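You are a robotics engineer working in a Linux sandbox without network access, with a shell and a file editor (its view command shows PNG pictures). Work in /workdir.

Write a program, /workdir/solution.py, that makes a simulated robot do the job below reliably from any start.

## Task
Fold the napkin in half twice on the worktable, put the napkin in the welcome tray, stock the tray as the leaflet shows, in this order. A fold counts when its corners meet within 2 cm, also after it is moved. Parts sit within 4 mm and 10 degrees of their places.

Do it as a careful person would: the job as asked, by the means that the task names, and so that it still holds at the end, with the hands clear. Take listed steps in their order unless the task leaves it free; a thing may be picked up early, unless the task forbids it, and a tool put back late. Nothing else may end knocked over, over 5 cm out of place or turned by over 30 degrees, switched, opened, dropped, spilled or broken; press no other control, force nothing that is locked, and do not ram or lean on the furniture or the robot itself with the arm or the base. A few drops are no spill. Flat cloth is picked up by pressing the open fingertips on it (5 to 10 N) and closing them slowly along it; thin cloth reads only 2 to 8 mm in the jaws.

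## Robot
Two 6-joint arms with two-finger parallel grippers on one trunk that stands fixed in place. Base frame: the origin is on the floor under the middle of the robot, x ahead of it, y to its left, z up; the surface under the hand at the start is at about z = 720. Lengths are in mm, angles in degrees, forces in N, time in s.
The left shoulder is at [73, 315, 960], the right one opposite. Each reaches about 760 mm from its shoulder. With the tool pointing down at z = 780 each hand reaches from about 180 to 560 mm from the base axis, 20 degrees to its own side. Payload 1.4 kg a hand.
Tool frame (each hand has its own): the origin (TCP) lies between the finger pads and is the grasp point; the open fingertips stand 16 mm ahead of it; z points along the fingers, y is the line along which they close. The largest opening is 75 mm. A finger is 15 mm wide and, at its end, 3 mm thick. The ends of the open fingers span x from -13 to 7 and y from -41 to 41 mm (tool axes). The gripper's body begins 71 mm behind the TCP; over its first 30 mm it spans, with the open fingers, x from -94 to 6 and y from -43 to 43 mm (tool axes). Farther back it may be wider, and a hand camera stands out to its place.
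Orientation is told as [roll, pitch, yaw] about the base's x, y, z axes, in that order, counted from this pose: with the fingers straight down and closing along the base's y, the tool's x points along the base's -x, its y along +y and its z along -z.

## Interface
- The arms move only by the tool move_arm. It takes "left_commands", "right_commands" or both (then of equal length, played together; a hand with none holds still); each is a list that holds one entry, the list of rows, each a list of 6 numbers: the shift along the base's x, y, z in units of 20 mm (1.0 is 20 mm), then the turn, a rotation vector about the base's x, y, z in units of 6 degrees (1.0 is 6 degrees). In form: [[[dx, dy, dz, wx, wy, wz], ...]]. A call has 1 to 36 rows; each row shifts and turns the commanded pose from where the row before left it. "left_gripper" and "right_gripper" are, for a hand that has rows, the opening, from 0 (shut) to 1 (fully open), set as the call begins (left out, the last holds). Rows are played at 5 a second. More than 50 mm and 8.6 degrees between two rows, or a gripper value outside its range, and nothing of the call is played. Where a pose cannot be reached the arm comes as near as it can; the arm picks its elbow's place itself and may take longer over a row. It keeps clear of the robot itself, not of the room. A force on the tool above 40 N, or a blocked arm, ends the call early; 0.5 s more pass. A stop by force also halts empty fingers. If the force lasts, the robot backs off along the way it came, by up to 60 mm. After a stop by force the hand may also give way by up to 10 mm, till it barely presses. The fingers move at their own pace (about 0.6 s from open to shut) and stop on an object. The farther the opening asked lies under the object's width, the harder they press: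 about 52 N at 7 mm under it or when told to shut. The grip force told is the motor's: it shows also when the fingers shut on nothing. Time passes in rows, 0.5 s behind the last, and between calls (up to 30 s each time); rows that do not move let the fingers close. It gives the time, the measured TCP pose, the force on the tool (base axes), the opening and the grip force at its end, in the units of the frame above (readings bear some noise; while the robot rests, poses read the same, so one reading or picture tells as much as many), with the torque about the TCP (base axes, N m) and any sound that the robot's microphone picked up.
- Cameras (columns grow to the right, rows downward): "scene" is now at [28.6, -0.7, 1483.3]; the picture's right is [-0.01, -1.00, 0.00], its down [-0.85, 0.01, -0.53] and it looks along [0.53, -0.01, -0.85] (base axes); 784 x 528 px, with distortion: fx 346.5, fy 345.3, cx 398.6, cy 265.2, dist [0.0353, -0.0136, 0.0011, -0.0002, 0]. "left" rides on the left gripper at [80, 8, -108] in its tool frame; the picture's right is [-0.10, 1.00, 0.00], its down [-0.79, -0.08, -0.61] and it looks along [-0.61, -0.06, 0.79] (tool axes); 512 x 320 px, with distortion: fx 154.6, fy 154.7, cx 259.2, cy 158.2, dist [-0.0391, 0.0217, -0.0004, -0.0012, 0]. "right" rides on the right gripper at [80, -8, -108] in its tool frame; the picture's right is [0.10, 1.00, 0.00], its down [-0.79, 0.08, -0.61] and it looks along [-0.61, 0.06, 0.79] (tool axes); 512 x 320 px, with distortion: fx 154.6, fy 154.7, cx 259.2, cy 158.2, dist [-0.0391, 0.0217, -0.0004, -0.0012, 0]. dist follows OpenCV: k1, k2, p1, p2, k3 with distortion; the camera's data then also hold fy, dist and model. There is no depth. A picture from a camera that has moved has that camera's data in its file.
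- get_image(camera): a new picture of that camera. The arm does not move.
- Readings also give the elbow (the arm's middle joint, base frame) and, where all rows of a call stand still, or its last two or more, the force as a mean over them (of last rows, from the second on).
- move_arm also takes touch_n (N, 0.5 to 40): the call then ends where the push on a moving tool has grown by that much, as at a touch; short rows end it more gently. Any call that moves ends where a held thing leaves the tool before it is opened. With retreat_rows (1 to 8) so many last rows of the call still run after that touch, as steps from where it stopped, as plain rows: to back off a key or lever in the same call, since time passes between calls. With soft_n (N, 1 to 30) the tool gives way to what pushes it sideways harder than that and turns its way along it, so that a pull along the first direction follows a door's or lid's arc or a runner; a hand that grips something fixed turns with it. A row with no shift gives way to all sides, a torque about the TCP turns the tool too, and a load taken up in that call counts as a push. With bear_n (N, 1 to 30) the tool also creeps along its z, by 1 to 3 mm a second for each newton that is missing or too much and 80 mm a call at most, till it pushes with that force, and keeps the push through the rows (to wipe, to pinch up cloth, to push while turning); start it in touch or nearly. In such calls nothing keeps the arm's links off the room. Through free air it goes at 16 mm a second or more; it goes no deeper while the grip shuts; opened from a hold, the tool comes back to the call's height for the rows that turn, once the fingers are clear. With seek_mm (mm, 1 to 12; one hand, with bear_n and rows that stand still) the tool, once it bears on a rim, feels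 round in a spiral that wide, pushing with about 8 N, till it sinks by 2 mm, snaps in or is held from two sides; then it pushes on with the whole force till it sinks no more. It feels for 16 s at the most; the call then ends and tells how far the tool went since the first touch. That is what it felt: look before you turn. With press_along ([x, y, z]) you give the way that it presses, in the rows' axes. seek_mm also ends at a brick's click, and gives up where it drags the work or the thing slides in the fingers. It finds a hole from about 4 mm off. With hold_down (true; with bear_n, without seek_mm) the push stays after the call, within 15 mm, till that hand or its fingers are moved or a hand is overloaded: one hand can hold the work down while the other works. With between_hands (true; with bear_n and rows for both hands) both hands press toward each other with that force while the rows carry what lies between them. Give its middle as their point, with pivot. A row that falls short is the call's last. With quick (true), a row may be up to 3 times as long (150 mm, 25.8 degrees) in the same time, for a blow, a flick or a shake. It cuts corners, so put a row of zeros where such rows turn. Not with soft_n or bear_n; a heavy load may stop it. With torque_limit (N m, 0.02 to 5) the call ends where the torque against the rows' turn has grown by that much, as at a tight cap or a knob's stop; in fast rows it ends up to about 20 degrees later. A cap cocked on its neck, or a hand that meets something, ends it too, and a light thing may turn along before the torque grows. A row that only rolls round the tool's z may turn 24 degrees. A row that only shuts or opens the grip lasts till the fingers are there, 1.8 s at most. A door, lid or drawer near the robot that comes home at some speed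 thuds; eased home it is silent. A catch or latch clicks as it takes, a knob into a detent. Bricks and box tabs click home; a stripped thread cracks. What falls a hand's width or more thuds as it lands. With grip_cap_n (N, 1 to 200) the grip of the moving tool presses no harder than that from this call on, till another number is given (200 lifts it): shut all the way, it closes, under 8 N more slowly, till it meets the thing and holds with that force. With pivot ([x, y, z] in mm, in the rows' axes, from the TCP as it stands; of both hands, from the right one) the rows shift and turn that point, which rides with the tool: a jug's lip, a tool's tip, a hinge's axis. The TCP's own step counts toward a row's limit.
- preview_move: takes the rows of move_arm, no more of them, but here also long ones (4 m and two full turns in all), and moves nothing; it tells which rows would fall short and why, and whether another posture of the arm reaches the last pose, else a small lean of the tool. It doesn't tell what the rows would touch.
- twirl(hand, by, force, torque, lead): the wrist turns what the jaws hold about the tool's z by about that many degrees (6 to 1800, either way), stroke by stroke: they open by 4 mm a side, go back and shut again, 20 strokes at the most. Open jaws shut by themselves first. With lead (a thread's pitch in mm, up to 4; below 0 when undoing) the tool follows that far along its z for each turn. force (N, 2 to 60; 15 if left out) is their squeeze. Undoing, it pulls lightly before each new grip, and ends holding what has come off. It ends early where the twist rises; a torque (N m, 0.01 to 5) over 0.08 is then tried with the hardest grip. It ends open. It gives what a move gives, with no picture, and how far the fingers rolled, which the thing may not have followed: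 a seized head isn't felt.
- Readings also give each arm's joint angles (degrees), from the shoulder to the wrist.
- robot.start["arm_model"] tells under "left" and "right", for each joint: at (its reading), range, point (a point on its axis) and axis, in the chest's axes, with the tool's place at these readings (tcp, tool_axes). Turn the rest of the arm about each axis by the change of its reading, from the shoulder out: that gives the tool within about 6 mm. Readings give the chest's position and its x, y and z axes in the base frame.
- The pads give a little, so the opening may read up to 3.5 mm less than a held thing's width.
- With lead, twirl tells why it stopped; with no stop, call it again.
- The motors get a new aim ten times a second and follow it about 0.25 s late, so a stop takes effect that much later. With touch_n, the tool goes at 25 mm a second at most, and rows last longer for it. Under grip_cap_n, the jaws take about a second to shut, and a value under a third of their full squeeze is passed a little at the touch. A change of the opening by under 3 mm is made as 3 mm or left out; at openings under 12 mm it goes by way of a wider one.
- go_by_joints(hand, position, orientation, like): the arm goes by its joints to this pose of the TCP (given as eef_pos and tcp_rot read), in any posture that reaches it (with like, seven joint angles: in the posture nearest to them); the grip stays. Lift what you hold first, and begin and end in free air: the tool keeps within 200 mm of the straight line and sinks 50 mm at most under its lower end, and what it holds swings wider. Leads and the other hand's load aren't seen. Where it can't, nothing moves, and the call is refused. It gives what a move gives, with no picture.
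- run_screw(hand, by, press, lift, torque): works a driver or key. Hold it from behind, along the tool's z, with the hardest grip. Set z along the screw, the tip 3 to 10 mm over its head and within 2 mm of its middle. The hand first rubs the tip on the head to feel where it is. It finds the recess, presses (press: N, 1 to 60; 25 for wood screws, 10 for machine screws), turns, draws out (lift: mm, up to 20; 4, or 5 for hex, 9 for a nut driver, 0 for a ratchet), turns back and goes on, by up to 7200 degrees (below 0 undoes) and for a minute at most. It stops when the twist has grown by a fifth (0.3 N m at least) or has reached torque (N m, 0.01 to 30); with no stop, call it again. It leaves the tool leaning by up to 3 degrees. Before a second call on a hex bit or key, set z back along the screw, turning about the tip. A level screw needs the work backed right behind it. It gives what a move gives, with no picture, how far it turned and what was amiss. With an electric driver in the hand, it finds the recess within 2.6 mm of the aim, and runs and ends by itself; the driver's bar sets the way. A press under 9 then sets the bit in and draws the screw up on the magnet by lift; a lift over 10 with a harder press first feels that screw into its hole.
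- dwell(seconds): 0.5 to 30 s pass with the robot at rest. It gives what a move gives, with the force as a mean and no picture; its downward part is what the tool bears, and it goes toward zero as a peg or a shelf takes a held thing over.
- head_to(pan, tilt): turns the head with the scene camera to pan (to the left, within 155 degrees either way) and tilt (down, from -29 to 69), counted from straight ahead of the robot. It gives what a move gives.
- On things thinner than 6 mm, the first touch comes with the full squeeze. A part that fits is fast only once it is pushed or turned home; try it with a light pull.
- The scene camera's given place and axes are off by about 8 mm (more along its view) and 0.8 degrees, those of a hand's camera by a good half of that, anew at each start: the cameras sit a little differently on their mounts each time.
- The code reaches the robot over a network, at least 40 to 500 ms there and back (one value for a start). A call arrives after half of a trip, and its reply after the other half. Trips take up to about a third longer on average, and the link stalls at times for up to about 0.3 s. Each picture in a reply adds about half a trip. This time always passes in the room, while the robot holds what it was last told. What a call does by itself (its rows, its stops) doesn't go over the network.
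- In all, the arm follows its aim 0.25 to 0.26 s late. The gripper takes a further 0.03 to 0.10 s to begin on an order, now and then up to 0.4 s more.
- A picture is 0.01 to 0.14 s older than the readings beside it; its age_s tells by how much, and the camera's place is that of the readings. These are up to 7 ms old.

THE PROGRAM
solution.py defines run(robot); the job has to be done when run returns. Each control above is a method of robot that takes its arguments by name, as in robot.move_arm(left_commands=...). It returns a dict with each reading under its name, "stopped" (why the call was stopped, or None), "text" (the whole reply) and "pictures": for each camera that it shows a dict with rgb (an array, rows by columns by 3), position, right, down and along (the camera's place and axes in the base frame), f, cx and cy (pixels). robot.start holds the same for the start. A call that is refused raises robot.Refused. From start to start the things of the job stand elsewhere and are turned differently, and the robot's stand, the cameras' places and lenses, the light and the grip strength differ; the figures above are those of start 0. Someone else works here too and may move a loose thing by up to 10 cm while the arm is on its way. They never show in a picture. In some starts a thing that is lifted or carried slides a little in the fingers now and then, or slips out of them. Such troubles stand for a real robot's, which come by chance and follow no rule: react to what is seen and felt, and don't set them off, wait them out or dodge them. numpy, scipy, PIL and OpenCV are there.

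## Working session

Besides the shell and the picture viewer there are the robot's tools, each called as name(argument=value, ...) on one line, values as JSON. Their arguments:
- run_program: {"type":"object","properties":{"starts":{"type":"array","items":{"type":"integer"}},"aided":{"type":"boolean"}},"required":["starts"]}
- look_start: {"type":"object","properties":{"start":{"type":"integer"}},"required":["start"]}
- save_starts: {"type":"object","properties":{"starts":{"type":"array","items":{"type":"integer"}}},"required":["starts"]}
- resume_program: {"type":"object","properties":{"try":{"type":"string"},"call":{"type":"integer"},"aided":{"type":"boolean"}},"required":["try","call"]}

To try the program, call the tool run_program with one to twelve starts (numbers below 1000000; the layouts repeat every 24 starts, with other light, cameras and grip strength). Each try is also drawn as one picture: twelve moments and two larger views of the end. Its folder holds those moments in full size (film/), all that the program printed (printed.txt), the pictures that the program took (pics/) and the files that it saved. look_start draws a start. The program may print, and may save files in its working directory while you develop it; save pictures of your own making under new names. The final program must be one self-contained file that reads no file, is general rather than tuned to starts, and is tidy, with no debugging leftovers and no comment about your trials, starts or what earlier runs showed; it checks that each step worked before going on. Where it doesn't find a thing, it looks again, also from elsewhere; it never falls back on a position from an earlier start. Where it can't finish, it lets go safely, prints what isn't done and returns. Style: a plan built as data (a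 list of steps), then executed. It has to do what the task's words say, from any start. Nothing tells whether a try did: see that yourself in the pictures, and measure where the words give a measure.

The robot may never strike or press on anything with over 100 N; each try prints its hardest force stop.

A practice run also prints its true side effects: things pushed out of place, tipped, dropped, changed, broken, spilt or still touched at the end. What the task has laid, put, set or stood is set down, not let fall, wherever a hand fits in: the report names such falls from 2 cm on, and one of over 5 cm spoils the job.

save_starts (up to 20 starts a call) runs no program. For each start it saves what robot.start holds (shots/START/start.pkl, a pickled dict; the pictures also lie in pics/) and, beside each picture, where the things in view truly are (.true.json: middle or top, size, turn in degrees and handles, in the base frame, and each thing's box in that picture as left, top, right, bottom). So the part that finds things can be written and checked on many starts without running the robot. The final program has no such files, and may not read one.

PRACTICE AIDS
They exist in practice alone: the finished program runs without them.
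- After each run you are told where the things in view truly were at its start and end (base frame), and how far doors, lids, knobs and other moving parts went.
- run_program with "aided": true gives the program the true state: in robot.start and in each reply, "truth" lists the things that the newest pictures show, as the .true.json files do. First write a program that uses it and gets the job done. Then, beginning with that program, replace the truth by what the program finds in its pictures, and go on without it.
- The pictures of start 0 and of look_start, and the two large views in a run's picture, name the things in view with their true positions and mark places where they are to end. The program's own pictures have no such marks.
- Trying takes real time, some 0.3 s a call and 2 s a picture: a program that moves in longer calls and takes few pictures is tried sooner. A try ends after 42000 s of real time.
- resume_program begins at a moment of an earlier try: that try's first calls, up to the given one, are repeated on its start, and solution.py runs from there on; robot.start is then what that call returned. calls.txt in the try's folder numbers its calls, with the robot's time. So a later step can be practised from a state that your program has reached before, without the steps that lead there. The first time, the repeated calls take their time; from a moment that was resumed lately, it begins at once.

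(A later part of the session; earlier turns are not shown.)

run_program(starts=[0], aided=true)

```text
start 0: the program ran to its end; ended at 11 s after 11 calls; force stops 0; side effects: none; picture: runs/003_start0/film.png
truly, at the start (base frame, mm): napkin middle [457.0, 40.0, 742.0], its own corners [[462.0, 38.0, 720.0], [503.0, -40.0, 725.0], [401.0, 6.0, 721.0], [464.0, 132.0, 721.0]], 20% lying open; worktable top [660.0, -5.0, 720.0], turned -90.0 degrees; welcome tray top [536.0, -276.0, 726.0], turned 166.0 degrees; welcome tray middle [521.0, -337.0, 734.0], turned 166.0 degrees; schnapps flask middle [333.0, 363.0, 790.0], turned -149.0 degrees; cranberry jam jar middle [661.0, 262.0, 740.0], turned -86.0 degrees; apricot jam jar middle [267.0, 301.0, 740.0], turned 87.0 degrees; little honey jar middle [602.0, 360.0, 753.0], turned -122.0 degrees; pewter cup middle [539.0, 404.0, 751.0], turned 52.0 degrees; pewter cup middle [424.0, 365.0, 751.0], turned -92.0 degrees; souvenir cow bell middle [422.0, 285.0, 757.0], turned -92.0 degrees; wooden heart middle [410.0, 481.0, 730.0], turned 179.0 degrees; pantry board middle [463.0, 324.0, 724.0], turned -92.0 degrees
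truly, at the end (base frame, mm): napkin middle [457.0, 40.0, 742.0], its own corners [[462.0, 38.0, 720.0], [503.0, -40.0, 725.0], [401.0, 6.0, 721.0], [464.0, 132.0, 721.0]], 20% lying open; worktable top [660.0, -5.0, 720.0], turned -90.0 degrees; welcome tray top [536.0, -276.0, 726.0], turned 166.0 degrees; welcome tray middle [521.0, -337.0, 734.0], turned 166.0 degrees; schnapps flask middle [333.0, 363.0, 790.0], turned -149.0 degrees; cranberry jam jar middle [661.0, 262.0, 740.0], turned -86.0 degrees; apricot jam jar middle [267.0, 301.0, 740.0], turned 87.0 degrees; little honey jar middle [602.0, 360.0, 753.0], turned -122.0 degrees; pewter cup middle [539.0, 404.0, 751.0], turned 52.0 degrees; pewter cup middle [424.0, 365.0, 751.0], turned -92.0 degrees; souvenir cow bell middle [422.0, 285.0, 757.0], turned -92.0 degrees; wooden heart middle [410.0, 481.0, 730.0], turned 179.0 degrees; pantry board middle [463.0, 324.0, 724.0], turned -92.0 degrees
0.0, 960.0]
chest axes: [[1.0, 0.0, 0.0], [0.0, 1.0, 0.0], [0.0, 0.0, 1.0]]
head pan, tilt: [0.1, 68.7] [] ['stopped', 'text', 'time_s', 'left_eef_pos', 'left_tcp_rot', 'left_contact_force', 'left_ft_torque', 'left_opening', 'left_finger_force', 'left_joint angles', 'left_elbow', 'right_eef_pos', 'right_tcp_rot', 'right_contact_force', 'right_ft_torque', 'right_opening', 'right_finger_force', 'right_joint angles', 'right_elbow', 'chest position', 'chest axes', 'head pan, tilt', 'truth', 'pictures']
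8.8 taken ['scene'] ['stopped', 'text', 'taken', 'truth', 'pictures']
[{'name': 'napkin', 'centre': [457.0, 40.0, 742.0], 'corners': [[454.0, 139.0, 728.0], [414.0, -21.0, 762.0], [503.0, -40.0, 725.0], [512.0, 93.0, 746.0]], 'top_z': 780.0, 'own_corners': [[462.0, 38.0, 720.0], [503.0, -40.0, 725.0], [401.0, 6.0, 721.0], [464.0, 132.0, 721.0]], 'lies_open': 0.2}, {'name': 'worktable', 'top': [660.0, -5.0, 720.0], 'size': [1230.0, 800.0], 'yaw': -90.0}, {'name': 'welcome tray', 'top': [536.0, -276.0, 726.0], 'size': [212.0, 214.0], 'yaw': 166.0}, {'name': 'welcome tray', 'centre': [521.0, -337.0, 734.0], 'size': [228.0, 356.0, 28.0], 'yaw': 166.0, 'tilt': 0, 'foot_top_z': [720.0, 748.0]}, {'name': 'schnapps flask', 'centre': [333.0, 363.0, 790.0], 'size': [40.0, 40.0, 122.0], 'yaw': -149.0, 'tilt': 0, 'foot_top_z': [729.0, 851.0]}, {'name': 'cranberry jam jar', 'centre': [661.0, 262.0, 740.0], 'size': [40.0, 40.0, 48.0], 'yaw': -86.0, 'tilt': 90, 'foot_top_z': [717.0, 763.0]}, {'name': 'apricot jam jar', 'centre': [267.0, 301.0, 740.0], 'size': [40.0, 40.0, 48.0], 'yaw': 87.0, 'tilt': 90, 'foot_top_z': [717.0, 763.0]}, {'name': 'little honey jar', 'centre': [602.0, 360.0, 753.0], 'size': [40.0, 40.0, 48.0], 'yaw': -122.0, 'tilt': 0, 'foot_top_z': [729.0, 777.0]}, {'name': 'pewter cup', 'centre': [539.0, 404.0, 751.0], 'size': [36.0, 35.0, 44.0], 'yaw': 52.0, 'tilt': 0, 'foot_top_z': [729.0, 773.0]}, {'name': 'pewter cup', 'centre': [424.0, 365.0, 751.0], 'size': [36.0, 35.0, 44.0], 'yaw': -92.0, 'tilt': 0, 'foot_top_z': [729.0, 773.0]}, {'name': 'souvenir cow bell', 'centre': [422.0, 285.0, 757.0], 'size': [32.0, 32.0, 56.0], 'yaw': -92.0, 'tilt': 0, 'foot_top_z': [729.0, 785.0]}, {'name': 'wooden heart', 'centre': [410.0, 481.0, 730.0], 'size': [38.0, 22.0, 60.0], 'yaw':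 179.0, 'tilt': 99, 'foot_top_z': [714.0, 745.0]}, {'name': 'pantry board', 'centre': [463.0, 324.0, 724.0], 'size': [170.0, 300.0, 9.0], 'yaw': -92.0, 'tilt': 0, 'foot_top_z': [720.0, 729.0]}]
```

```bash
cd /workdir; ls -R runs/003_start0; cat runs/003_start0/calls.txt; grep -v "^left_\|^chest\|^head\|ft_torque\|elbow" runs/003_start0/printed.txt | cut -c1-900 | grep -v "^\[{'name"
```

```text
runs/003_start0:
calls.txt
film
film.png
pics
printed.txt
solution.py

runs/003_start0/film:
00_0s.png
01_0s.png
02_5s.png
03_5s.png
04_5s.png
05_6s.png
06_6s.png
07_10s.png
08_10s.png
09_10s.png
10_11s.png
11_11s.png

runs/003_start0/pics:
000_left.json
000_left.png
000_right.json
000_right.png
000_scene.json
000_scene.png
005_scene.json
005_scene.png
008_right.json
008_right.png
010_right.json
010_right.png
012_scene.json
012_scene.png
1 3.0 s move_arm
2 4.2 s move_arm
3 5.5 s move_arm
4 5.6 s get_image
5 5.8 s preview_move
6 7.8 s move_arm
7 8.0 s get_image
8 8.9 s move_arm
9 9.0 s get_image
10 10.3 s head_to
11 10.5 s get_image
/workdir/runs/003_start0 ['Refused', 'start']
1.9 time_s: 3.0
right_eef_pos: [324.2, -553.9, 941.5]
right_tcp_rot: [-1.3, -1.1, -1.0]
right_contact_force: [-4.1, 1.4, -1.3]
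right_opening: 75.0
right_finger_force: 0.1
right_joint angles: [-39.4, 27.2, 0.0, 79.3, 71.8, 90.4, -38.4]
left joints allow a turn about the tool's z of: [70.0, -170.0]
right joints allow a turn about the tool's z of: [160.0, -70.0]
2.7 time_s: 4.2
right_eef_pos: [320.7, -554.1, 942.6]
right_tcp_rot: [-0.6, -0.4, 0.2]
right_contact_force: [-3.7, 2.7, -1.6]
right_mean force: [-4.21, 3.37, -1.76]
right_opening: 75.0
right_finger_force: 0.0
right_joint angles: [-39.7, 27.5, 0.0, 78.8, 73.1, 90.2, -39.9]
right joints allow a turn about the tool's z of: [160.0, -70.0]
3.5 time_s: 5.5
right_eef_pos: [320.8, -554.2, 942.7]
right_tcp_rot: [-0.6, -0.4, 0.2]
right_contact_force: [-4.9, 3.0, -1.8]
right_mean force: [-4.2, 3.5, -1.95]
right_opening: 75.0
right_finger_force: 0.0
right_joint angles: [-39.7, 27.5, 0.0, 78.8, 73.1, 90.2, -39.9]
right joints allow a turn about the tool's z of: [160.0, -70.0]
4.4 taken ['scene'] ['stopped', 'text', 'taken', 'truth', 'pictures']
{'stopped': None, 'text': 'right hand would fall short: row 1, 2, 3 (row 1: joint 4 at its end (1 is at the shoulder); short by 112.0 mm and 0.0 degrees; no clear posture reaches the last pose from here)', 'right hand would fall short': 'row 1, 2, 3 (row 1: joint 4 at its end (1 is at the shoulder); short by 112.0 mm and 0.0 degrees; no clear posture reaches the last pose from here)', 'truth': [{'name': 'napkin', 'centre': [457.0, 40.0, 742.0], 'corners': [[454.0, 139.0, 728.0], [414.0, -21.0, 762.0], [503.0, -40.0, 725.0], [512.0, 93.0, 746.0]], 'top_z': 780.0, 'own_corners': [[462.0, 38.0, 720.0], [503.0, -40.0, 725.0], [401.0, 6.0, 721.0], [464.0, 132.0, 721.0]], 'lies_open': 0.2}, {'name': 'worktable', 'top': [660.0, -5.0, 720.0], 'size': [1230.0, 800.0], 'yaw': -90.0}, {'name': 'welcome tray', 'top': [536.0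, -276.0, 726.0], 'size': [212.0, 214.0], 'yaw': 166.0}, {'name': 'welcome tr
5.9 time_s: 7.8
right_eef_pos: [488.1, -334.1, 943.8]
right_tcp_rot: [0.5, -1.4, 1.6]
right_contact_force: [-8.9, 1.1, -1.4]
right_opening: 75.0
right_finger_force: 0.1
right_joint angles: [-4.2, 49.7, 0.0, 41.7, 87.3, 89.4, -5.8]
right hand out of reach, approached as far as the arm can: row 6 (row 6: joint 4 at its end (1 is at the shoulder); short by 30.0 mm and 0.0 degrees)
right joints allow a turn about the tool's z of: [120.0, -110.0]
6.4 taken ['right'] ['stopped', 'text', 'taken', 'truth', 'pictures']
6.9 time_s: 8.9
right_eef_pos: [487.5, -333.7, 945.0]
right_tcp_rot: [0.5, -1.3, 1.4]
right_contact_force: [-6.9, -0.6, -1.0]
right_opening: 75.0
right_finger_force: 0.1
right_joint angles: [-4.2, 49.8, 0.0, 41.3, 87.8, 89.4, -5.6]
right hand out of reach, approached as far as the arm can: row 1 (row 1: joint 4 at its end (1 is at the shoulder); short by 1.0 mm and 6.0 degrees)
right joints allow a turn about the tool's z of: [120.0, -110.0]
7.3 taken ['right'] ['stopped', 'text', 'taken', 'truth', 'pictures']
8.1 time_s: 10.3
right_eef_pos: [487.6, -333.7, 945.0]
right_tcp_rot: [0.5, -1.3, 1.4]
right_contact_force: [-5.5, 0.1, -1.8]
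right_opening: 75.0
right_finger_force: 0.1
right_joint angles: [-4.2, 49.8, 0.0, 41.2, 87.8, 89.4, -5.6]
8.8 taken ['scene'] ['stopped', 'text', 'taken', 'truth', 'pictures']
```

View /workdir/runs/003_start0/film.png

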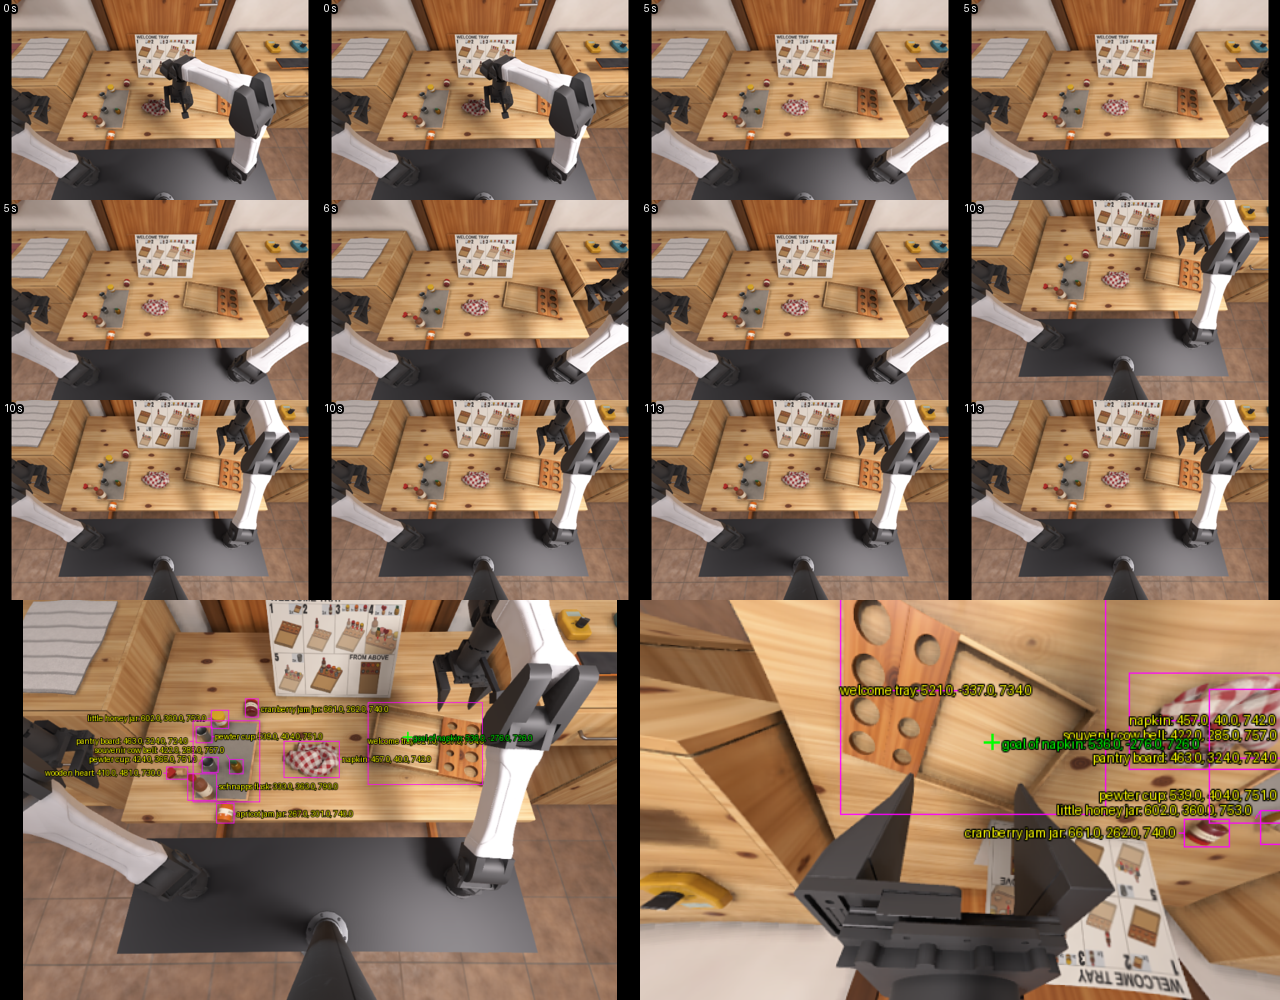

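```bash
cd /workdir; cat > dev/kin0.py <<'E'
import pickle, numpy as np
from scipy.spatial.transform import Rotation as Rot
np.set_printoptions(precision=2,suppress=True,linewidth=150)
def zero_model(m):
    P=np.array(m['point'],float);A=np.array(m['axis'],float);q=np.radians(m['at'])
    tcp=np.array(m['tcp'],float);R=np.array(m['tool_axes']).T
    for i in range(7):
        if i==2: continue
        a=A[i]/np.linalg.norm(A[i])
        Ri=Rot.from_rotvec(-a*q[i]).as_matrix()
        for j in range(i+1,7):
            P[j]=P[i]+Ri@(P[j]-P[i]);A[j]=Ri@A[j]
        tcp=P[i]+Ri@(tcp-P[i]);R=Ri@R
    return P,A,tcp,R
if __name__=='__main__':
  for i in [0,5,11]:
    s=pickle.load(open(f'shots/{i}/start.pkl','rb'))
    for h in ['left','right']:
        P,A,t,R=zero_model(s['arm_model'][h])
        print(i,h);print(np.c_[P,A]);print(t,R.T.ravel())
E
python3 dev/kin0.py | head -40; python3 -c "
import pickle
for i in range(24):
    s=pickle.load(open(f'shots/{i}/start.pkl','rb'));p=s['pictures']
    print(i,s['left_eef_pos'],s['right_eef_pos'],s['head pan, tilt'],p['scene']['position'],p['scene']['f'],p['left']['f'],p['right']['f'],s['chest position'])
"
```

```text
0 left
[[ 60.   300.   -40.9    0.     0.    -1.  ]
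 [ 79.96 300.     0.     0.     1.     0.  ]
 [ 79.96 300.     0.     0.     0.     0.  ]
 [ 79.96 299.91 264.02   0.     1.     0.  ]
 [ 19.96 299.99 508.99   0.     1.    -0.  ]
 [-19.57 300.05 582.98  -1.     0.    -0.  ]
 [ 19.92 264.73 582.93   0.     1.     0.  ]]
[ 63.92 133.68 582.97] [ 1. -0.  0. -0. -0.  1. -0. -1. -0.]
0 right
[[  60.   -300.    -40.9     0.      0.      1.  ]
 [  80.02 -299.95   -0.     -0.      1.      0.  ]
 [  80.02 -299.95   -0.      0.      0.      0.  ]
 [  79.99 -299.94  264.01   -0.      1.      0.  ]
 [  19.96 -299.92  508.96   -0.      1.     -0.  ]
 [ -19.53 -300.    583.      1.      0.      0.  ]
 [  19.95 -264.74  583.02   -0.      1.      0.  ]]
[  63.96 -133.67  582.96] [ 1.  0.  0.  0.  0. -1. -0.  1.  0.]
5 left
[[ 60.   300.   -40.9    0.     0.    -1.  ]
 [ 80.06 299.99   0.    -0.     1.     0.  ]
 [ 80.06 299.99   0.     0.     0.     0.  ]
 [ 79.97 299.99 263.96  -0.     1.    -0.  ]
 [ 19.92 299.97 508.94  -0.     1.     0.  ]
 [-19.66 300.   582.95  -1.    -0.    -0.  ]
 [ 19.95 264.7  582.96  -0.     1.     0.  ]]
[ 63.95 133.67 582.97] [ 1.  0. -0.  0.  0.  1.  0. -1. -0.]
5 right
[[  60.   -300.    -40.9     0.      0.      1.  ]
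 [  80.06 -299.96    0.      0.      1.      0.  ]
 [  80.06 -299.96    0.      0.      0.      0.  ]
 [  80.   -299.92  263.94    0.      1.     -0.  ]
 [  19.98 -299.96  508.93    0.      1.      0.  ]
 [ -19.57 -300.06  582.9     1.     -0.      0.  ]
 [  19.92 -264.72  582.88    0.      1.     -0.  ]]
[  64.02 -133.75  582.88] [ 1. -0.  0.  0. -0. -1.  0.  1. -0.]
11 left
[[ 60.   300.   -40.9    0.     0.    -1.  ]
 [ 80.   299.97   0.     0.     1.     0.  ]
 [ 80.   299.97   0.     0.     0.     0.  ]
0 [268.1, 580.8, 938.3] [324.5, -73.7, 939.4] [-0.6, 57.8] [ 2.8600e+01 -7.0000e-01  1.4833e+03] 346.5 154.6 154.6 [0.0, 0.0, 960.0]
1 [255.0, 473.1, 966.6] [301.3, -142.6, 975.3] [1.8, 60.4] [  25.4    2.3 1480. ] 382.1 154.6 154.6 [-0.1, -0.0, 960.0]
2 [255.1, 587.9, 939.1] [271.4, -11.7, 939.2] [-7.3, 54.4] [  32.1  -10.1 1487.8] 309.7 154.6 154.6 [0.2, 0.1, 960.0]
3 [320.4, 229.5, 970.4] [271.6, -40.2, 975.8] [1.1, 61.2] [2.430e+01 1.400e+00 1.479e+03] 332.3 154.6 154.6 [0.0, 0.1, 959.9]
4 [321.1, 533.5, 931.2] [354.8, -170.3, 938.9] [0.9, 59.0] [2.7200e+01 1.3000e+00 1.4818e+03] 362.2 154.6 154.6 [-0.0, -0.1, 960.1]
5 [260.9, 582.0, 939.1] [324.0, -66.2, 939.8] [-1.4, 53.2] [  34.2   -2.  1489.5] 330.2 154.6 154.6 [0.1, 0.3, 960.0]
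6 [365.5, 322.8, 938.7] [268.2, -42.8, 938.7] [-2.6, 60.9] [  24.7   -3.2 1479.4] 403.2 154.6 154.6 [0.1, 0.1, 959.9]
7 [349.6, 493.7, 941.5] [302.5, -138.5, 996.6] [-1.6, 57.3] [  29.4   -2.1 1484.1] 373.1 154.6 154.6 [0.0, -0.1, 960.0]
8 [277.9, 442.8, 1008.7] [335.9, -205.9, 972.7] [-2.5, 61.0] [  24.6   -3.1 1479.3] 308.0 154.6 154.6 [-0.0, -0.1, 960.1]
9 [280.7, 439.8, 994.6] [303.3, -137.5, 986.2] [-7.2, 59.0] [  26.6   -9.1 1481.7] 358.4 154.6 154.6 [-0.1, -0.1, 960.0]
10 [302.1, 549.6, 939.7] [266.5, -56.1, 992.3] [-3.0, 51.2] [  36.3   -4.3 1492.3] 349.3 154.6 154.6 [0.0, -0.0, 960.0]
11 [337.1, 208.4, 938.2] [320.3, -93.0, 939.4] [3.2, 62.5] [  22.5    3.9 1477.4] 318.4 154.6 154.6 [-0.0, -0.0, 960.1]
12 [200.3, 522.1, 970.5] [269.7, -40.1, 982.7] [-3.2, 56.7] [  30.    -4.3 1484.8] 395.3 154.6 154.6 [0.1, -0.0, 959.8]
13 [390.7, 267.3, 938.4] [258.7, -81.7, 982.2] [6.5, 58.9] [  26.8    8.3 1481.8] 340.7 154.6 154.6 [-0.1, 0.0, 960.1]
14 [315.0, 239.4, 991.9] [267.7, -36.5, 939.5] [-11.5, 62.6] [  21.   -13.7 1477.2] 315.8 154.6 154.6 [-0.1, 0.1, 959.8]
15 [387.4, 235.4, 938.7] [263.4, -80.6, 1017.7] [7.4, 56.4] [  29.8    9.8 1485.1] 320.1 154.6 154.6 [0.0, 0.0, 959.9]
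16 [322.8, 230.3, 1001.5] [319.6, -96.5, 938.8] [0.8, 63.2] [2.1600e+01 9.0000e-01 1.4766e+03] 342.0 154.6 154.6 [0.1, 0.1, 960.0]
17 [205.2, 518.7, 982.4] [271.0, -15.3, 982.2] [-10.1, 53.5] [  32.6  -14.  1489.1] 351.7 154.6 154.6 [-0.1, 0.1, 960.0]
18 [219.4, 499.0, 1013.3] [324.9, -69.1, 940.0] [-0.1, 51.9] [ 3.5700e+01 -2.0000e-01  1.4914e+03] 360.9 154.6 154.6 [-0.1, -0.1, 960.2]
19 [241.2, 489.9, 959.4] [314.6, -106.2, 939.6] [9.4, 57.2] [  28.4   12.3 1484. ] 389.7 154.6 154.6 [0.0, -0.0, 960.1]
20 [331.3, 513.3, 938.3] [344.1, -191.7, 938.9] [13.2, 57.9] [  26.6   17.  1483.2] 301.0 154.6 154.6 [-0.1, -0.0, 960.0]
21 [370.8, 350.1, 938.7] [269.7, 11.3, 939.7] [-2.8, 61.7] [  23.5   -3.4 1478.4] 319.7 154.6 154.6 [-0.0, 0.1, 960.2]
22 [377.6, 182.0, 939.2] [257.2, -83.9, 990.2] [-0.1, 59.5] [ 2.6600e+01 -1.0000e-01  1.4812e+03] 307.1 154.6 154.6 [0.1, 0.2, 959.9]
23 [379.2, 257.7, 939.4] [311.9, -118.1, 977.2] [10.1, 57.4] [  28.1   13.1 1483.9] 331.5 154.6 154.6 [-0.0, 0.1, 960.0]
```

```bash
cd /workdir
cat > dev/base.py <<'E'
import numpy as np, cv2
from scipy.spatial.transform import Rotation

DOWN = np.diag([-1.0, 1.0, -1.0])
JOINTS = [0, 1, 3, 4, 5, 6]

def unit(v):
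    v = np.asarray(v, float)
    return v / max(np.linalg.norm(v), 1e-9)

def turn(vec):
    return cv2.Rodrigues(np.asarray(vec, float))[0]

def turn_of(R):
    return Rotation.from_matrix(R).as_rotvec()

def rpy(a):
    return Rotation.from_euler('xyz', a, degrees=True).as_matrix() @ DOWN

def to_rpy(R):
    return Rotation.from_matrix(R @ DOWN.T).as_euler('xyz', degrees=True)

class Chain:
    def __init__(self, model, chest):
        P = np.array(model['point'], float)[JOINTS] + chest
        A = np.array([unit(a) for a in np.array(model['axis'], float)[JOINTS]])
        p = np.array(model['tcp'], float) + chest
        R = Rotation.from_matrix(np.array(model['tool_axes']).T).as_matrix()
        for i, a in enumerate(np.radians(model['at'])[JOINTS]):
            back = turn(-a * A[i])
            P[i + 1:] = P[i] + (P[i + 1:] - P[i]) @ back.T
            A[i + 1:] = A[i + 1:] @ back.T
            p, R = P[i] + back @ (p - P[i]), back @ R
        self.P, self.A, self.p, self.R = P, A, p, R
        self.low, self.high = np.radians(np.array(model['range'])[JOINTS]).T

    def frames(self, q):
        R, t = np.eye(3), np.zeros(3)
        P, A = np.zeros((6, 3)), np.zeros((6, 3))
        for i in range(6):
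            P[i], A[i] = R @ self.P[i] + t, R @ self.A[i]
            R = R @ turn(q[i] * self.A[i])
            t = P[i] - R @ self.P[i]
        return R @ self.p + t, R @ self.R, P, A

    def pose(self, q):
        return self.frames(q)[:2]

    def solve(self, p, R, q=None, margin=2.0):
        m = np.radians(margin)
        if q is None:
            d = p - self.P[0]
            q = np.array([np.arctan2(d[1], d[0]) * self.A[0][2], 0.9, 1.1, 0.9, 1.57, 0.0])
            q[5] = np.clip(turn_of(self.pose(q)[1].T @ R)[2] * (self.A[5] @ self.R[:, 2]), -2, 2)
        q = np.array(q, float)
        for _ in range(40):
            at, Rat, P, A = self.frames(q)
            e = np.r_[p - at, 200 * cv2.Rodrigues(R @ Rat.T)[0].ravel()]
            if np.abs(e).max() < 0.2:
                return q
            J = np.c_[np.cross(A, at - P), 200 * A].T
            dq = np.linalg.solve(J.T @ J + 30 * np.eye(6), J.T @ e)
            new = np.clip(q + dq * min(1, 0.5 / np.abs(dq).max()), self.low + m, self.high - m)
            if np.abs(new - q).max() < 1e-4:
                break
            q = new
        return None

class View:
    def __init__(self, pic):
        self.rgb = pic.get('rgb')
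        self.p = np.array(pic['position'], float)
        self.R = Rotation.from_matrix(np.array([pic['right'], pic['down'], pic['along']], float).T).as_matrix()
        self.K = np.array([[pic['f'], 0, pic['cx']], [0, pic['fy'], pic['cy']], [0, 0, 1.0]])
        self.dist = np.array(pic['dist'], float)

    def project(self, X):
        c = (np.asarray(X, float) - self.p) @ self.R
        z = np.maximum(c[..., 2], 1e-3)
        x, y = np.clip(c[..., 0] / z, -3, 3), np.clip(c[..., 1] / z, -3, 3)
        k1, k2, p1, p2 = self.dist[:4]
        r2 = x * x + y * y
        g = 1 + k1 * r2 + k2 * r2 * r2
        u = x * g + 2 * p1 * x * y + p2 * (r2 + 2 * x * x)
        v = y * g + p1 * (r2 + 2 * y * y) + 2 * p2 * x * y
        return np.stack([u * self.K[0, 0] + self.K[0, 2], v * self.K[1, 1] + self.K[1, 2]], -1)

    def rays(self, uv):
        uv = np.asarray(uv, float)
        n = cv2.undistortPointsIter(uv.reshape(-1, 1, 2), self.K, self.dist, None, None, (3, 20, 1e-6)).reshape(-1, 2)
        return (np.c_[n, np.ones(len(n))] @ self.R.T).reshape(uv.shape[:-1] + (3,))

    def on_plane(self, uv, z):
        d = self.rays(uv)
        return self.p + d * ((z - self.p[2]) / d[..., 2:])
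E
cat > dev/reach.py <<'E'
import pickle,sys
sys.path.insert(0,'/workdir/dev')
from base import *
np.set_printoptions(precision=2,suppress=True,linewidth=150)
s=pickle.load(open('shots/0/start.pkl','rb'))
C={h:Chain(s['arm_model'][h],np.array(s['chest position'])) for h in ('left','right')}
for h in C:
    q=np.radians(s[h+'_joint angles'])[JOINTS]
    p,R=C[h].pose(q);print(p,to_rpy(R),s[h+'_eef_pos'],s[h+'_tcp_rot'])
c=C['left']
print('radial reach (r range) for pitch lean outward; yaw 0')
for z in (736,760,800,850,900,950,1000,1050):
    out=[]
    for pitch in (45,30,15,0,-15,-30,-45,-60,-90):
        ok=[r for r in range(100,800,10) if c.solve(np.array([60+r,300,z]),rpy([0,pitch,0])) is not None]
        out.append(f'{pitch}:{min(ok)}-{max(ok)}' if ok else f'{pitch}:none')
    print(z,' '.join(out))
print(rpy([0,-30,0])[:,2])
E
python3 dev/reach.py
```

```text
[268.44 580.96 938.62] [ 1.07 -0.04  0.6 ] [268.1, 580.8, 938.3] [1.0, 0.0, 0.6]
[324.85 -73.95 939.49] [ 0.16 -0.39  0.7 ] [324.5, -73.7, 939.4] [0.2, -0.3, 0.7]
radial reach (r range) for pitch lean outward; yaw 0
736 45:100-280 30:100-350 15:100-420 0:100-490 -15:140-550 -30:200-610 -45:250-670 -60:350-710 -90:600-740
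760 45:100-270 30:100-350 15:100-420 0:100-490 -15:130-550 -30:200-610 -45:260-670 -60:320-720 -90:590-750
800 45:100-250 30:100-330 15:100-410 0:100-480 -15:100-540 -30:170-610 -45:250-670 -60:300-720 -90:570-760
850 45:100-220 30:100-300 15:100-390 0:100-470 -15:100-530 -30:100-600 -45:190-660 -60:290-720 -90:540-770
900 45:100-160 30:100-250 15:100-350 0:100-450 -15:100-520 -30:100-580 -45:120-650 -60:190-710 -90:480-770
950 45:none 30:100-110 15:100-280 0:100-410 -15:100-490 -30:100-560 -45:100-630 -60:160-700 -90:350-770
1000 45:none 30:none 15:none 0:110-340 -15:100-460 -30:100-540 -45:100-610 -60:120-680 -90:310-760
1050 45:none 30:none 15:none 0:none -15:140-400 -30:100-500 -45:100-580 -60:100-650 -90:230-750
[ 0.5   0.   -0.87]
```

```bash
cd /workdir; cat > dev/bot0.py <<'E'
import pickle, time
from base import *
np.set_printoptions(precision=1,suppress=True,linewidth=170)
class Bot:
    def __init__(s, robot):
        s.robot=robot; s.r=dict(robot.start); s.log=[]; s.n=0
        am=robot.start.get('arm_model') or pickle.load(open('/workdir/shots/0/start.pkl','rb'))['arm_model']
        s.C={h:Chain(am[h],np.array([0,0,960.])) for h in ('left','right')}
        s.cmd={h:s.pose(h) for h in s.C}; s.t0=time.time()
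    def pose(s,h): return np.array(s.r[h+'_eef_pos']), rpy(s.r[h+'_tcp_rot'])
    def q(s,h): return np.radians(s.r[h+'_joint angles'])[JOINTS]
    def call(s,name,**k):
        r=getattr(s.robot,name)(**k); s.n+=1
        s.r.update({a:b for a,b in r.items() if a!='pictures'})
        for l in r['text'].split('\n'):
            if 'reach' in l or 'sound' in l or 'stop' in l or 'touch' in l: print('   !',l)
        if r['stopped']: print('   stopped',r['stopped'])
        return r
    def pic(s,cam,tag=''):
        r=s.call('get_image',camera=cam); p=r['pictures'][cam]
        s.log.append(dict(n=s.n,cam=cam,tag=tag,pic=p,r=dict(s.r),truth=r.get('truth')))
        return View(p)
    def save(s): pickle.dump(s.log,open('log.pkl','wb'))
    def nap(s):
        for t in s.r.get('truth') or []:
            if t['name']=='napkin': return t
    def rows(s,poses):
        return [list(np.r_[(b[0]-a[0])/20,np.degrees(turn_of(b[1]@a[1].T))/6]) for a,b in zip(poses,poses[1:])]
    def line(s,a,b,n):
        w=turn_of(b[1]@a[1].T)
        return [(a[0]+(b[0]-a[0])*t,turn(w*t)@a[1]) for t in np.linspace(0,1,n+1)]
    def play(s,paths,grip={},show=True,**k):
        R={h:s.rows(p) for h,p in paths.items()}
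        n=max(len(v) for v in R.values())
        for h in R:
            R[h]+=[[0.]*6]*(n-len(R[h]))
            for row in R[h]: s.cmd[h]=(s.cmd[h][0]+20*np.array(row[:3]),turn(np.radians(6*np.array(row[3:])))@s.cmd[h][1])
        for i in range(0,n,36):
            a={h+'_commands':[R[h][i:i+36]] for h in R}
            if i==0: a.update({h+'_gripper':g for h,g in grip.items()})
            r=s.call('move_arm',**a,**k)
            if r['stopped']: break
        if show:
            for h in R: print(f'{s.n} t={s.r["time_s"]} real={time.time()-s.t0:.0f}',h,s.pose(h)[0],to_rpy(s.pose(h)[1]),'want',paths[h][-1][0],'-cmd',s.pose(h)[0]-s.cmd[h][0],np.degrees(turn_of(s.pose(h)[1]@s.cmd[h][1].T)),'F',s.r[h+'_contact_force'],'o',s.r[h+'_opening'],s.r[h+'_finger_force'])
        return r
    def go(s,step=30,grip={},rest=0,**kw):
        tg={h:kw.pop(h) for h in ('left','right') if h in kw}
        tg={h:(np.array(v[0],float),(s.pose(h)[1] if v[1] is None else v[1])) for h,v in tg.items()}
        n=1
        for h,b in tg.items():
            a=s.pose(h); n=max(n,np.linalg.norm(b[0]-a[0])/step,np.degrees(np.linalg.norm(turn_of(b[1]@a[1].T)))/7)
        n=int(np.ceil(n))
        P={h:s.line(s.pose(h),b,n) for h,b in tg.items()}
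        return s.play({h:p+[p[-1]]*rest for h,p in P.items()},grip,**kw)
    def by(s,h,d,**k): return s.go(**{h:(s.pose(h)[0]+np.array(d,float),None)},**k)
    def grip(s,n=2,**g):
        k={a:g.pop(a) for a in list(g) if a not in('left','right')}
        return s.play({h:[s.pose(h)]*(n+1) for h in g},g,**k)
    def jgo(s,h,p,R,grip={},**k):
        c=s.C[h]; q0=s.q(h); q1=c.solve(np.array(p,float),R)
        if q1 is None: print('UNREACHABLE',h,p,to_rpy(R)); return None
        for n in range(2,200):
            P=[c.pose(q0+(q1-q0)*t) for t in np.linspace(0,1,n+1)]
            w=np.array(s.rows(P))
            if np.linalg.norm(w[:,:3],axis=1).max()<1.8 and np.linalg.norm(w[:,3:],axis=1).max()<1.3: break
        return s.play({h:P},grip,**k)
def toolR(az,lean,yaw=0):
    """fingers lean by `lean` toward azimuth az; yaw about vertical before leaning"""
    a=np.radians(az)
    return turn(np.radians(lean)*np.array([np.sin(a),-np.cos(a),0]))@rpy([0,0,yaw])
E
cat > solution.py <<'E'
import sys; sys.path.insert(0,'/workdir/dev')
from bot0 import *
def run(robot):
    b=Bot(robot)
    b.go(left=([250,560,960],rpy([0,0,0])),right=([250,-560,960],rpy([0,0,0])))
    b.call('head_to',pan=0,tilt=62); b.pic('scene')
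    T={t['name']:t for t in b.r['truth']}
    N=np.array(T['napkin']['centre']); 
    tr=np.array(T['welcome tray']['centre'])
    # tray
    for p,R in [([tr[0]-60,tr[1],900],rpy([0,0,0])),([tr[0]-60,tr[1]-80,820],rpy([0,0,0])),([tr[0]-60,tr[1]-80,790],rpy([0,15,0])),([N[0]-50,N[1]-30,850],rpy([0,0,30])),([N[0]-50,N[1]-30,800],rpy([0,0,30]))]:
        if b.jgo('right',p,R): b.pic('right')
    # leaflet
    b.by('right',[0,0,80])
    for p,R in [([560,-30,880],rpy([0,-30,0])),([600,-110,800],rpy([0,-30,0])),([600,40,830],rpy([0,-35,0]))]:
        if b.jgo('right',p,R): b.pic('right')
    b.jgo('right',[400,-200,900],rpy([0,0,40]))
    for name in ['wooden heart','souvenir cow bell','apricot jam jar','pewter cup','schnapps flask']:
        c=np.array(T[name]['centre'])
        z=880 if c[2]>780 else 830
        if b.jgo('left',[c[0]-50,c[1],z+50],rpy([0,-15,0])):
            b.by('left',[0,0,-50]);b.pic('left',name); b.by('left',[0,0,50])
    # look at gripper from the side
    b.jgo('left',[380,60,900],rpy([0,0,0]))
    b.jgo('right',[380,-130,940],toolR(90,55,90)); b.pic('right'); b.pic('scene')
    b.jgo('left',[380,80,900],rpy([0,0,-90])); b.pic('right'); b.pic('scene')
    b.grip(left=0,right=0,n=4); b.pic('right'); b.pic('left')
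    b.grip(left=.5,right=.5,n=4); b.pic('right'); b.pic('left')
    for d in [1,1,1,2,2,-2,-2,-1,-1,-3,-3,4,4,-4]:
        b.by('left',[d,0,0])
    for d in [1,1,2,2,-2,-2,-3,4]:
        b.by('left',[0,d,0])
    b.save()
E
```

```text
(no output)
```

run_program(starts=[18,5], aided=true)

```text
start 18: the program ran to its end; ended at 105 s after 74 calls; force stops 0; side effects: none; picture: runs/004_start18/film.png
truly, at the start (base frame, mm): napkin middle [457.0, 40.0, 742.0], its own corners [[462.0, 38.0, 720.0], [503.0, -40.0, 725.0], [401.0, 6.0, 721.0], [464.0, 132.0, 721.0]], 20% lying open; worktable top [660.0, -5.0, 720.0], turned -90.0 degrees; welcome tray top [477.0, -402.0, 726.0], turned 14.0 degrees; welcome tray middle [462.0, -341.0, 734.0], turned 14.0 degrees; schnapps flask middle [398.0, 492.0, 740.0], turned 4.0 degrees; cranberry jam jar middle [559.0, 401.0, 753.0], turned 155.0 degrees; apricot jam jar middle [326.0, 255.0, 753.0], turned -78.0 degrees; little honey jar middle [495.0, 294.0, 753.0], turned -88.0 degrees; pewter cup middle [492.0, 374.0, 751.0], turned -88.0 degrees; pewter cup middle [601.0, 328.0, 751.0], turned -132.0 degrees; souvenir cow bell middle [420.0, 291.0, 757.0], turned -88.0 degrees; wooden heart middle [339.0, 343.0, 759.0], turned 8.0 degrees; pantry board middle [458.0, 332.0, 724.0], turned -88.0 degrees
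truly, at the end (base frame, mm): napkin middle [457.0, 40.0, 742.0], its own corners [[462.0, 38.0, 720.0], [503.0, -40.0, 725.0], [401.0, 6.0, 721.0], [464.0, 132.0, 721.0]], 20% lying open; worktable top [660.0, -5.0, 720.0], turned -90.0 degrees; welcome tray top [477.0, -402.0, 726.0], turned 14.0 degrees; welcome tray middle [462.0, -341.0, 734.0], turned 14.0 degrees; schnapps flask middle [398.0, 492.0, 740.0], turned 4.0 degrees; cranberry jam jar middle [559.0, 401.0, 753.0], turned 155.0 degrees; apricot jam jar middle [326.0, 255.0, 753.0], turned -78.0 degrees; little honey jar middle [495.0, 294.0, 753.0], turned -88.0 degrees; pewter cup middle [492.0, 374.0, 751.0], turned -88.0 degrees; pewter cup middle [601.0, 328.0, 751.0], turned -132.0 degrees; souvenir cow bell middle [420.0, 291.0, 757.0], turned -88.0 degrees; wooden heart middle [339.0, 343.0, 759.0], turned 8.0 degrees; pantry board middle [458.0, 332.0, 724.0], turned -88.0 degrees
87.3 real=63 left [385.   81.7 890.5] [ -0.4   0.3 -89.2] want [383.5  82.4 890.4] -cmd [-1.5 -0.5 -6.4] [0.  1.1 0.3] F [1.3, -0.3, -0.3] o 38.1 0.0
60 t=88.4 real=63 left [385.   81.6 890.6] [ -0.4   0.2 -89.2] want [384.   81.7 890.5] -cmd [-0.5 -0.6 -6.3] [-0.1  1.1  0.3] F [2.1, -1.4, 0.3] o 38.1 0.1
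61 t=89.6 real=64 left [384.7  81.3 890.6] [ -0.4   0.2 -89.3] want [384.   81.6 890.6] -cmd [ 0.2 -0.9 -6.3] [-0.1  1.1  0.2] F [3.7, -2.7, 0.5] o 38.1 0.1
62 t=90.7 real=65 left [382.1  83.2 889.5] [ -0.7   0.5 -89.3] want [381.7  81.3 890.6] -cmd [ 0.6  1.  -7.4] [0.2 1.4 0.2] F [5.3, -3.2, -0.1] o 38.1 0.0
63 t=91.9 real=65 left [379.2  83.5 889.9] [ -0.6   0.5 -89.5] want [379.1  83.2 889.5] -cmd [ 0.7  1.3 -7. ] [ 0.2  1.3 -0. ] F [4.0, -3.4, 0.0] o 38.1 0.1
64 t=93.0 real=66 left [379.5  83.3 889.9] [ -0.6   0.4 -89.5] want [383.2  83.5 889.9] -cmd [-3.   1.1 -7. ] [ 0.1  1.3 -0. ] F [1.9, -0.6, -0.2] o 38.1 0.1
65 t=94.2 real=67 left [381.   84.  890.5] [ -0.5   0.3 -89.3] want [383.5  83.3 889.9] -cmd [-5.5  1.8 -6.4] [0.  1.2 0.2] F [-2.7, 2.2, -1.9] o 38.1 0.1
66 t=95.4 real=68 left [381.7  82.4 891.6] [ -0.2   0.1 -89.5] want [377.   84.  890.5] -cmd [-0.8  0.2 -5.3] [-0.2  0.9 -0. ] F [2.3, 0.1, 0.0] o 38.1 0.1
67 t=96.5 real=68 left [382.   82.7 891.6] [ -0.2   0.1 -89.4] want [381.7  83.4 891.6] -cmd [-0.5 -0.5 -5.3] [-0.2  0.9  0.1] F [1.4, -2.3, -1.2] o 38.1 0.1
68 t=97.7 real=69 left [382.2  83.  891.7] [ -0.2   0.1 -89.3] want [382.   83.7 891.6] -cmd [-0.3 -1.2 -5.2] [-0.2  0.9  0.2] F [2.0, -3.5, -0.7] o 38.1 0.0
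69 t=98.8 real=70 left [382.2  83.4 891.6] [ -0.2   0.1 -89.3] want [382.2  85.  891.7] -cmd [-0.3 -2.8 -5.3] [-0.2  0.9  0.2] F [4.2, -3.6, 0.3] o 38.1 0.0
70 t=100.0 real=71 left [380.3  85.4 889.9] [ -0.6   0.4 -89.3] want [382.2  85.4 891.6] -cmd [-2.2 -2.8 -7. ] [0.1 1.3 0.2] F [4.0, -3.7, 0.2] o 38.1 0.1
71 t=101.1 real=71 left [380.2  85.4 890. ] [ -0.5   0.4 -89.3] want [380.3  83.4 889.9] -cmd [-2.3 -0.8 -6.9] [0.1 1.2 0.2] F [3.0, -2.7, -0.3] o 38.1 0.0
72 t=102.3 real=72 left [379.8  84.9 890.1] [ -0.6   0.4 -89.3] want [380.2  83.4 890. ] -cmd [-2.7  0.7 -6.8] [0.1 1.3 0.2] F [1.2, -1.3, -0.1] o 38.1 0.1
73 t=103.4 real=73 left [379.   84.2 890.4] [ -0.6   0.4 -89.5] want [379.8  81.9 890.1] -cmd [-3.5  3.  -6.5] [ 0.1  1.3 -0. ] F [-1.7, 1.5, -2.1] o 38.1 0.1
74 t=104.6 real=74 left [380.4  84.9 890.4] [ -0.5   0.4 -89.3] want [379.   88.2 890.4] -cmd [-2.1 -0.3 -6.5] [0.1 1.2 0.2] F [0.8, -1.0, -1.1] o 38.1 0.1

start 5: the program ran to its end; ended at 71 s after 74 calls; force stops 0; side effects: none; picture: runs/004_start5/film.png
truly, at the start (base frame, mm): napkin middle [457.0, 40.0, 742.0], its own corners [[462.0, 38.0, 720.0], [503.0, -40.0, 725.0], [401.0, 6.0, 721.0], [464.0, 132.0, 721.0]], 20% lying open; worktable top [660.0, -5.0, 720.0], turned -90.0 degrees; welcome tray top [485.0, -279.0, 726.0], turned 180.0 degrees; welcome tray middle [485.0, -342.0, 734.0], turned 180.0 degrees; schnapps flask middle [541.0, 495.0, 740.0], turned 1.0 degrees; cranberry jam jar middle [592.0, 264.0, 753.0], turned -176.0 degrees; apricot jam jar middle [258.0, 251.0, 739.0], turned 107.0 degrees; little honey jar middle [644.0, 383.0, 740.0], turned -89.0 degrees; pewter cup middle [487.0, 371.0, 751.0], turned -88.0 degrees; pewter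 cup middle [398.0, 463.0, 736.0], turned -8.0 degrees; souvenir cow bell middle [415.0, 288.0, 757.0], turned -88.0 degrees; wooden heart middle [311.0, 468.0, 730.0], turned 8.0 degrees; pantry board middle [454.0, 329.0, 724.0], turned -88.0 degrees; welcome tray leaflet middle [721.0, -66.0, 853.0], turned -89.0 degrees
truly, at the end (base frame, mm): napkin middle [457.0, 40.0, 742.0], its own corners [[462.0, 38.0, 720.0], [503.0, -40.0, 725.0], [401.0, 6.0, 721.0], [464.0, 132.0, 721.0]], 20% lying open; worktable top [660.0, -5.0, 720.0], turned -90.0 degrees; welcome tray top [485.0, -279.0, 726.0], turned 180.0 degrees; welcome tray middle [485.0, -342.0, 734.0], turned 180.0 degrees; schnapps flask middle [541.0, 495.0, 740.0], turned 1.0 degrees; cranberry jam jar middle [592.0, 264.0, 753.0], turned -176.0 degrees; apricot jam jar middle [258.0, 251.0, 739.0], turned 107.0 degrees; little honey jar middle [644.0, 383.0, 740.0], turned -89.0 degrees; pewter cup middle [487.0, 371.0, 751.0], turned -88.0 degrees; pewter cup middle [398.0, 463.0, 736.0], turned -8.0 degrees; souvenir cow bell middle [415.0, 288.0, 757.0], turned -88.0 degrees; wooden heart middle [311.0, 468.0, 730.0], turned 8.0 degrees; pantry board middle [454.0, 329.0, 724.0], turned -88.0 degrees; welcome tray leaflet middle [721.0, -66.0, 853.0], turned -89.0 degrees
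.8, 0.1, -1.7] o 38.0 0.0
59 t=59.5 real=47 left [378.5  83.8 902.7] [ -0.5  -0.6 -89.2] want [376.8  84.3 902.6] -cmd [30.8  0.1 51.4] [0.3 1.3 0.2] F [1.5, -1.1, 0.1] o 38.0 0.0
60 t=60.3 real=48 left [378.4  83.3 902.8] [ -0.5  -0.6 -89.2] want [377.5  83.8 902.7] -cmd [31.7 -0.4 51.5] [0.3 1.3 0.2] F [2.6, -2.5, -0.2] o 38.0 0.1
61 t=61.1 real=48 left [378.4  83.2 902.9] [ -0.5  -0.6 -89.2] want [377.4  83.3 902.8] -cmd [32.7 -0.5 51.6] [0.3 1.3 0.2] F [3.8, -2.3, -0.1] o 38.0 0.0
62 t=61.8 real=49 left [376.8  83.3 901.9] [ -0.6  -0.5 -89.3] want [375.4  83.2 902.9] -cmd [34.1 -0.4 50.6] [0.4 1.4 0.1] F [4.6, -2.1, 0.0] o 38.0 0.1
63 t=62.6 real=49 left [373.2  84.1 901.5] [ -0.9  -0.3 -89.3] want [373.8  83.3 901.9] -cmd [33.5  0.4 50.2] [0.6 1.7 0.1] F [4.7, -2.2, -0.3] o 38.0 0.1
64 t=63.4 real=50 left [373.4  84.  901.6] [ -0.8  -0.3 -89.3] want [377.2  84.1 901.5] -cmd [29.7  0.3 50.3] [0.6 1.6 0.1] F [1.3, -1.4, -1.1] o 38.0 0.1
65 t=64.1 real=50 left [374.3  85.  901.8] [ -0.8  -0.3 -89.1] want [377.4  84.  901.6] -cmd [26.6  1.3 50.5] [0.6 1.6 0.3] F [-1.5, 1.5, -1.4] o 38.0 0.0
66 t=64.9 real=51 left [373.9  84.  902. ] [ -0.7  -0.4 -89.3] want [370.3  85.  901.8] -cmd [30.2  0.3 50.7] [0.5 1.5 0.1] F [1.0, 0.1, -0.8] o 38.0 0.0
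67 t=65.7 real=51 left [373.9  84.1 902.2] [ -0.7  -0.4 -89.2] want [373.9  85.  902. ] -cmd [30.2 -0.6 50.9] [0.5 1.5 0.2] F [1.4, -1.0, -0.5] o 38.0 0.0
68 t=66.4 real=52 left [374.2  84.4 902.2] [ -0.7  -0.4 -89.2] want [373.9  85.1 902.2] -cmd [30.5 -1.3 50.9] [0.5 1.5 0.2] F [2.5, -1.5, -0.8] o 38.0 0.0
69 t=67.2 real=53 left [374.8  85.4 902.4] [ -0.7  -0.4 -89.1] want [374.2  86.4 902.2] -cmd [31.1 -2.3 51.1] [0.5 1.5 0.3] F [4.5, -3.3, 0.5] o 38.0 0.1
70 t=68.0 real=53 left [374.6  86.1 901.8] [ -0.8  -0.3 -89. ] want [374.8  87.4 902.4] -cmd [30.9 -3.6 50.5] [0.6 1.6 0.4] F [4.0, -3.4, -0.3] o 38.0 0.1
71 t=68.7 real=54 left [374.4  85.9 901.9] [ -0.8  -0.4 -89.1] want [374.6  84.1 901.8] -cmd [30.7 -1.8 50.6] [0.5 1.6 0.3] F [2.2, -2.7, 0.5] o 38.0 0.1
72 t=69.5 real=54 left [373.6  85.  902.1] [ -0.8  -0.3 -89.2] want [374.4  83.9 901.9] -cmd [29.9 -0.7 50.8] [0.6 1.6 0.2] F [2.8, -1.2, -0.1] o 38.0 0.1
73 t=70.2 real=55 left [373.2  84.5 902.1] [ -0.8  -0.3 -89.3] want [373.6  82.  902.1] -cmd [29.5  1.8 50.8] [0.6 1.6 0.1] F [-0.6, 0.3, -1.7] o 38.0 0.1
74 t=71.0 real=55 left [373.8  85.1 902.2] [ -0.8  -0.4 -89.2] want [373.2  88.5 902.1] -cmd [30.1 -1.6 50.9] [0.5 1.6 0.2] F [2.8, -2.1, 0.1] o 38.0 0.1
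```

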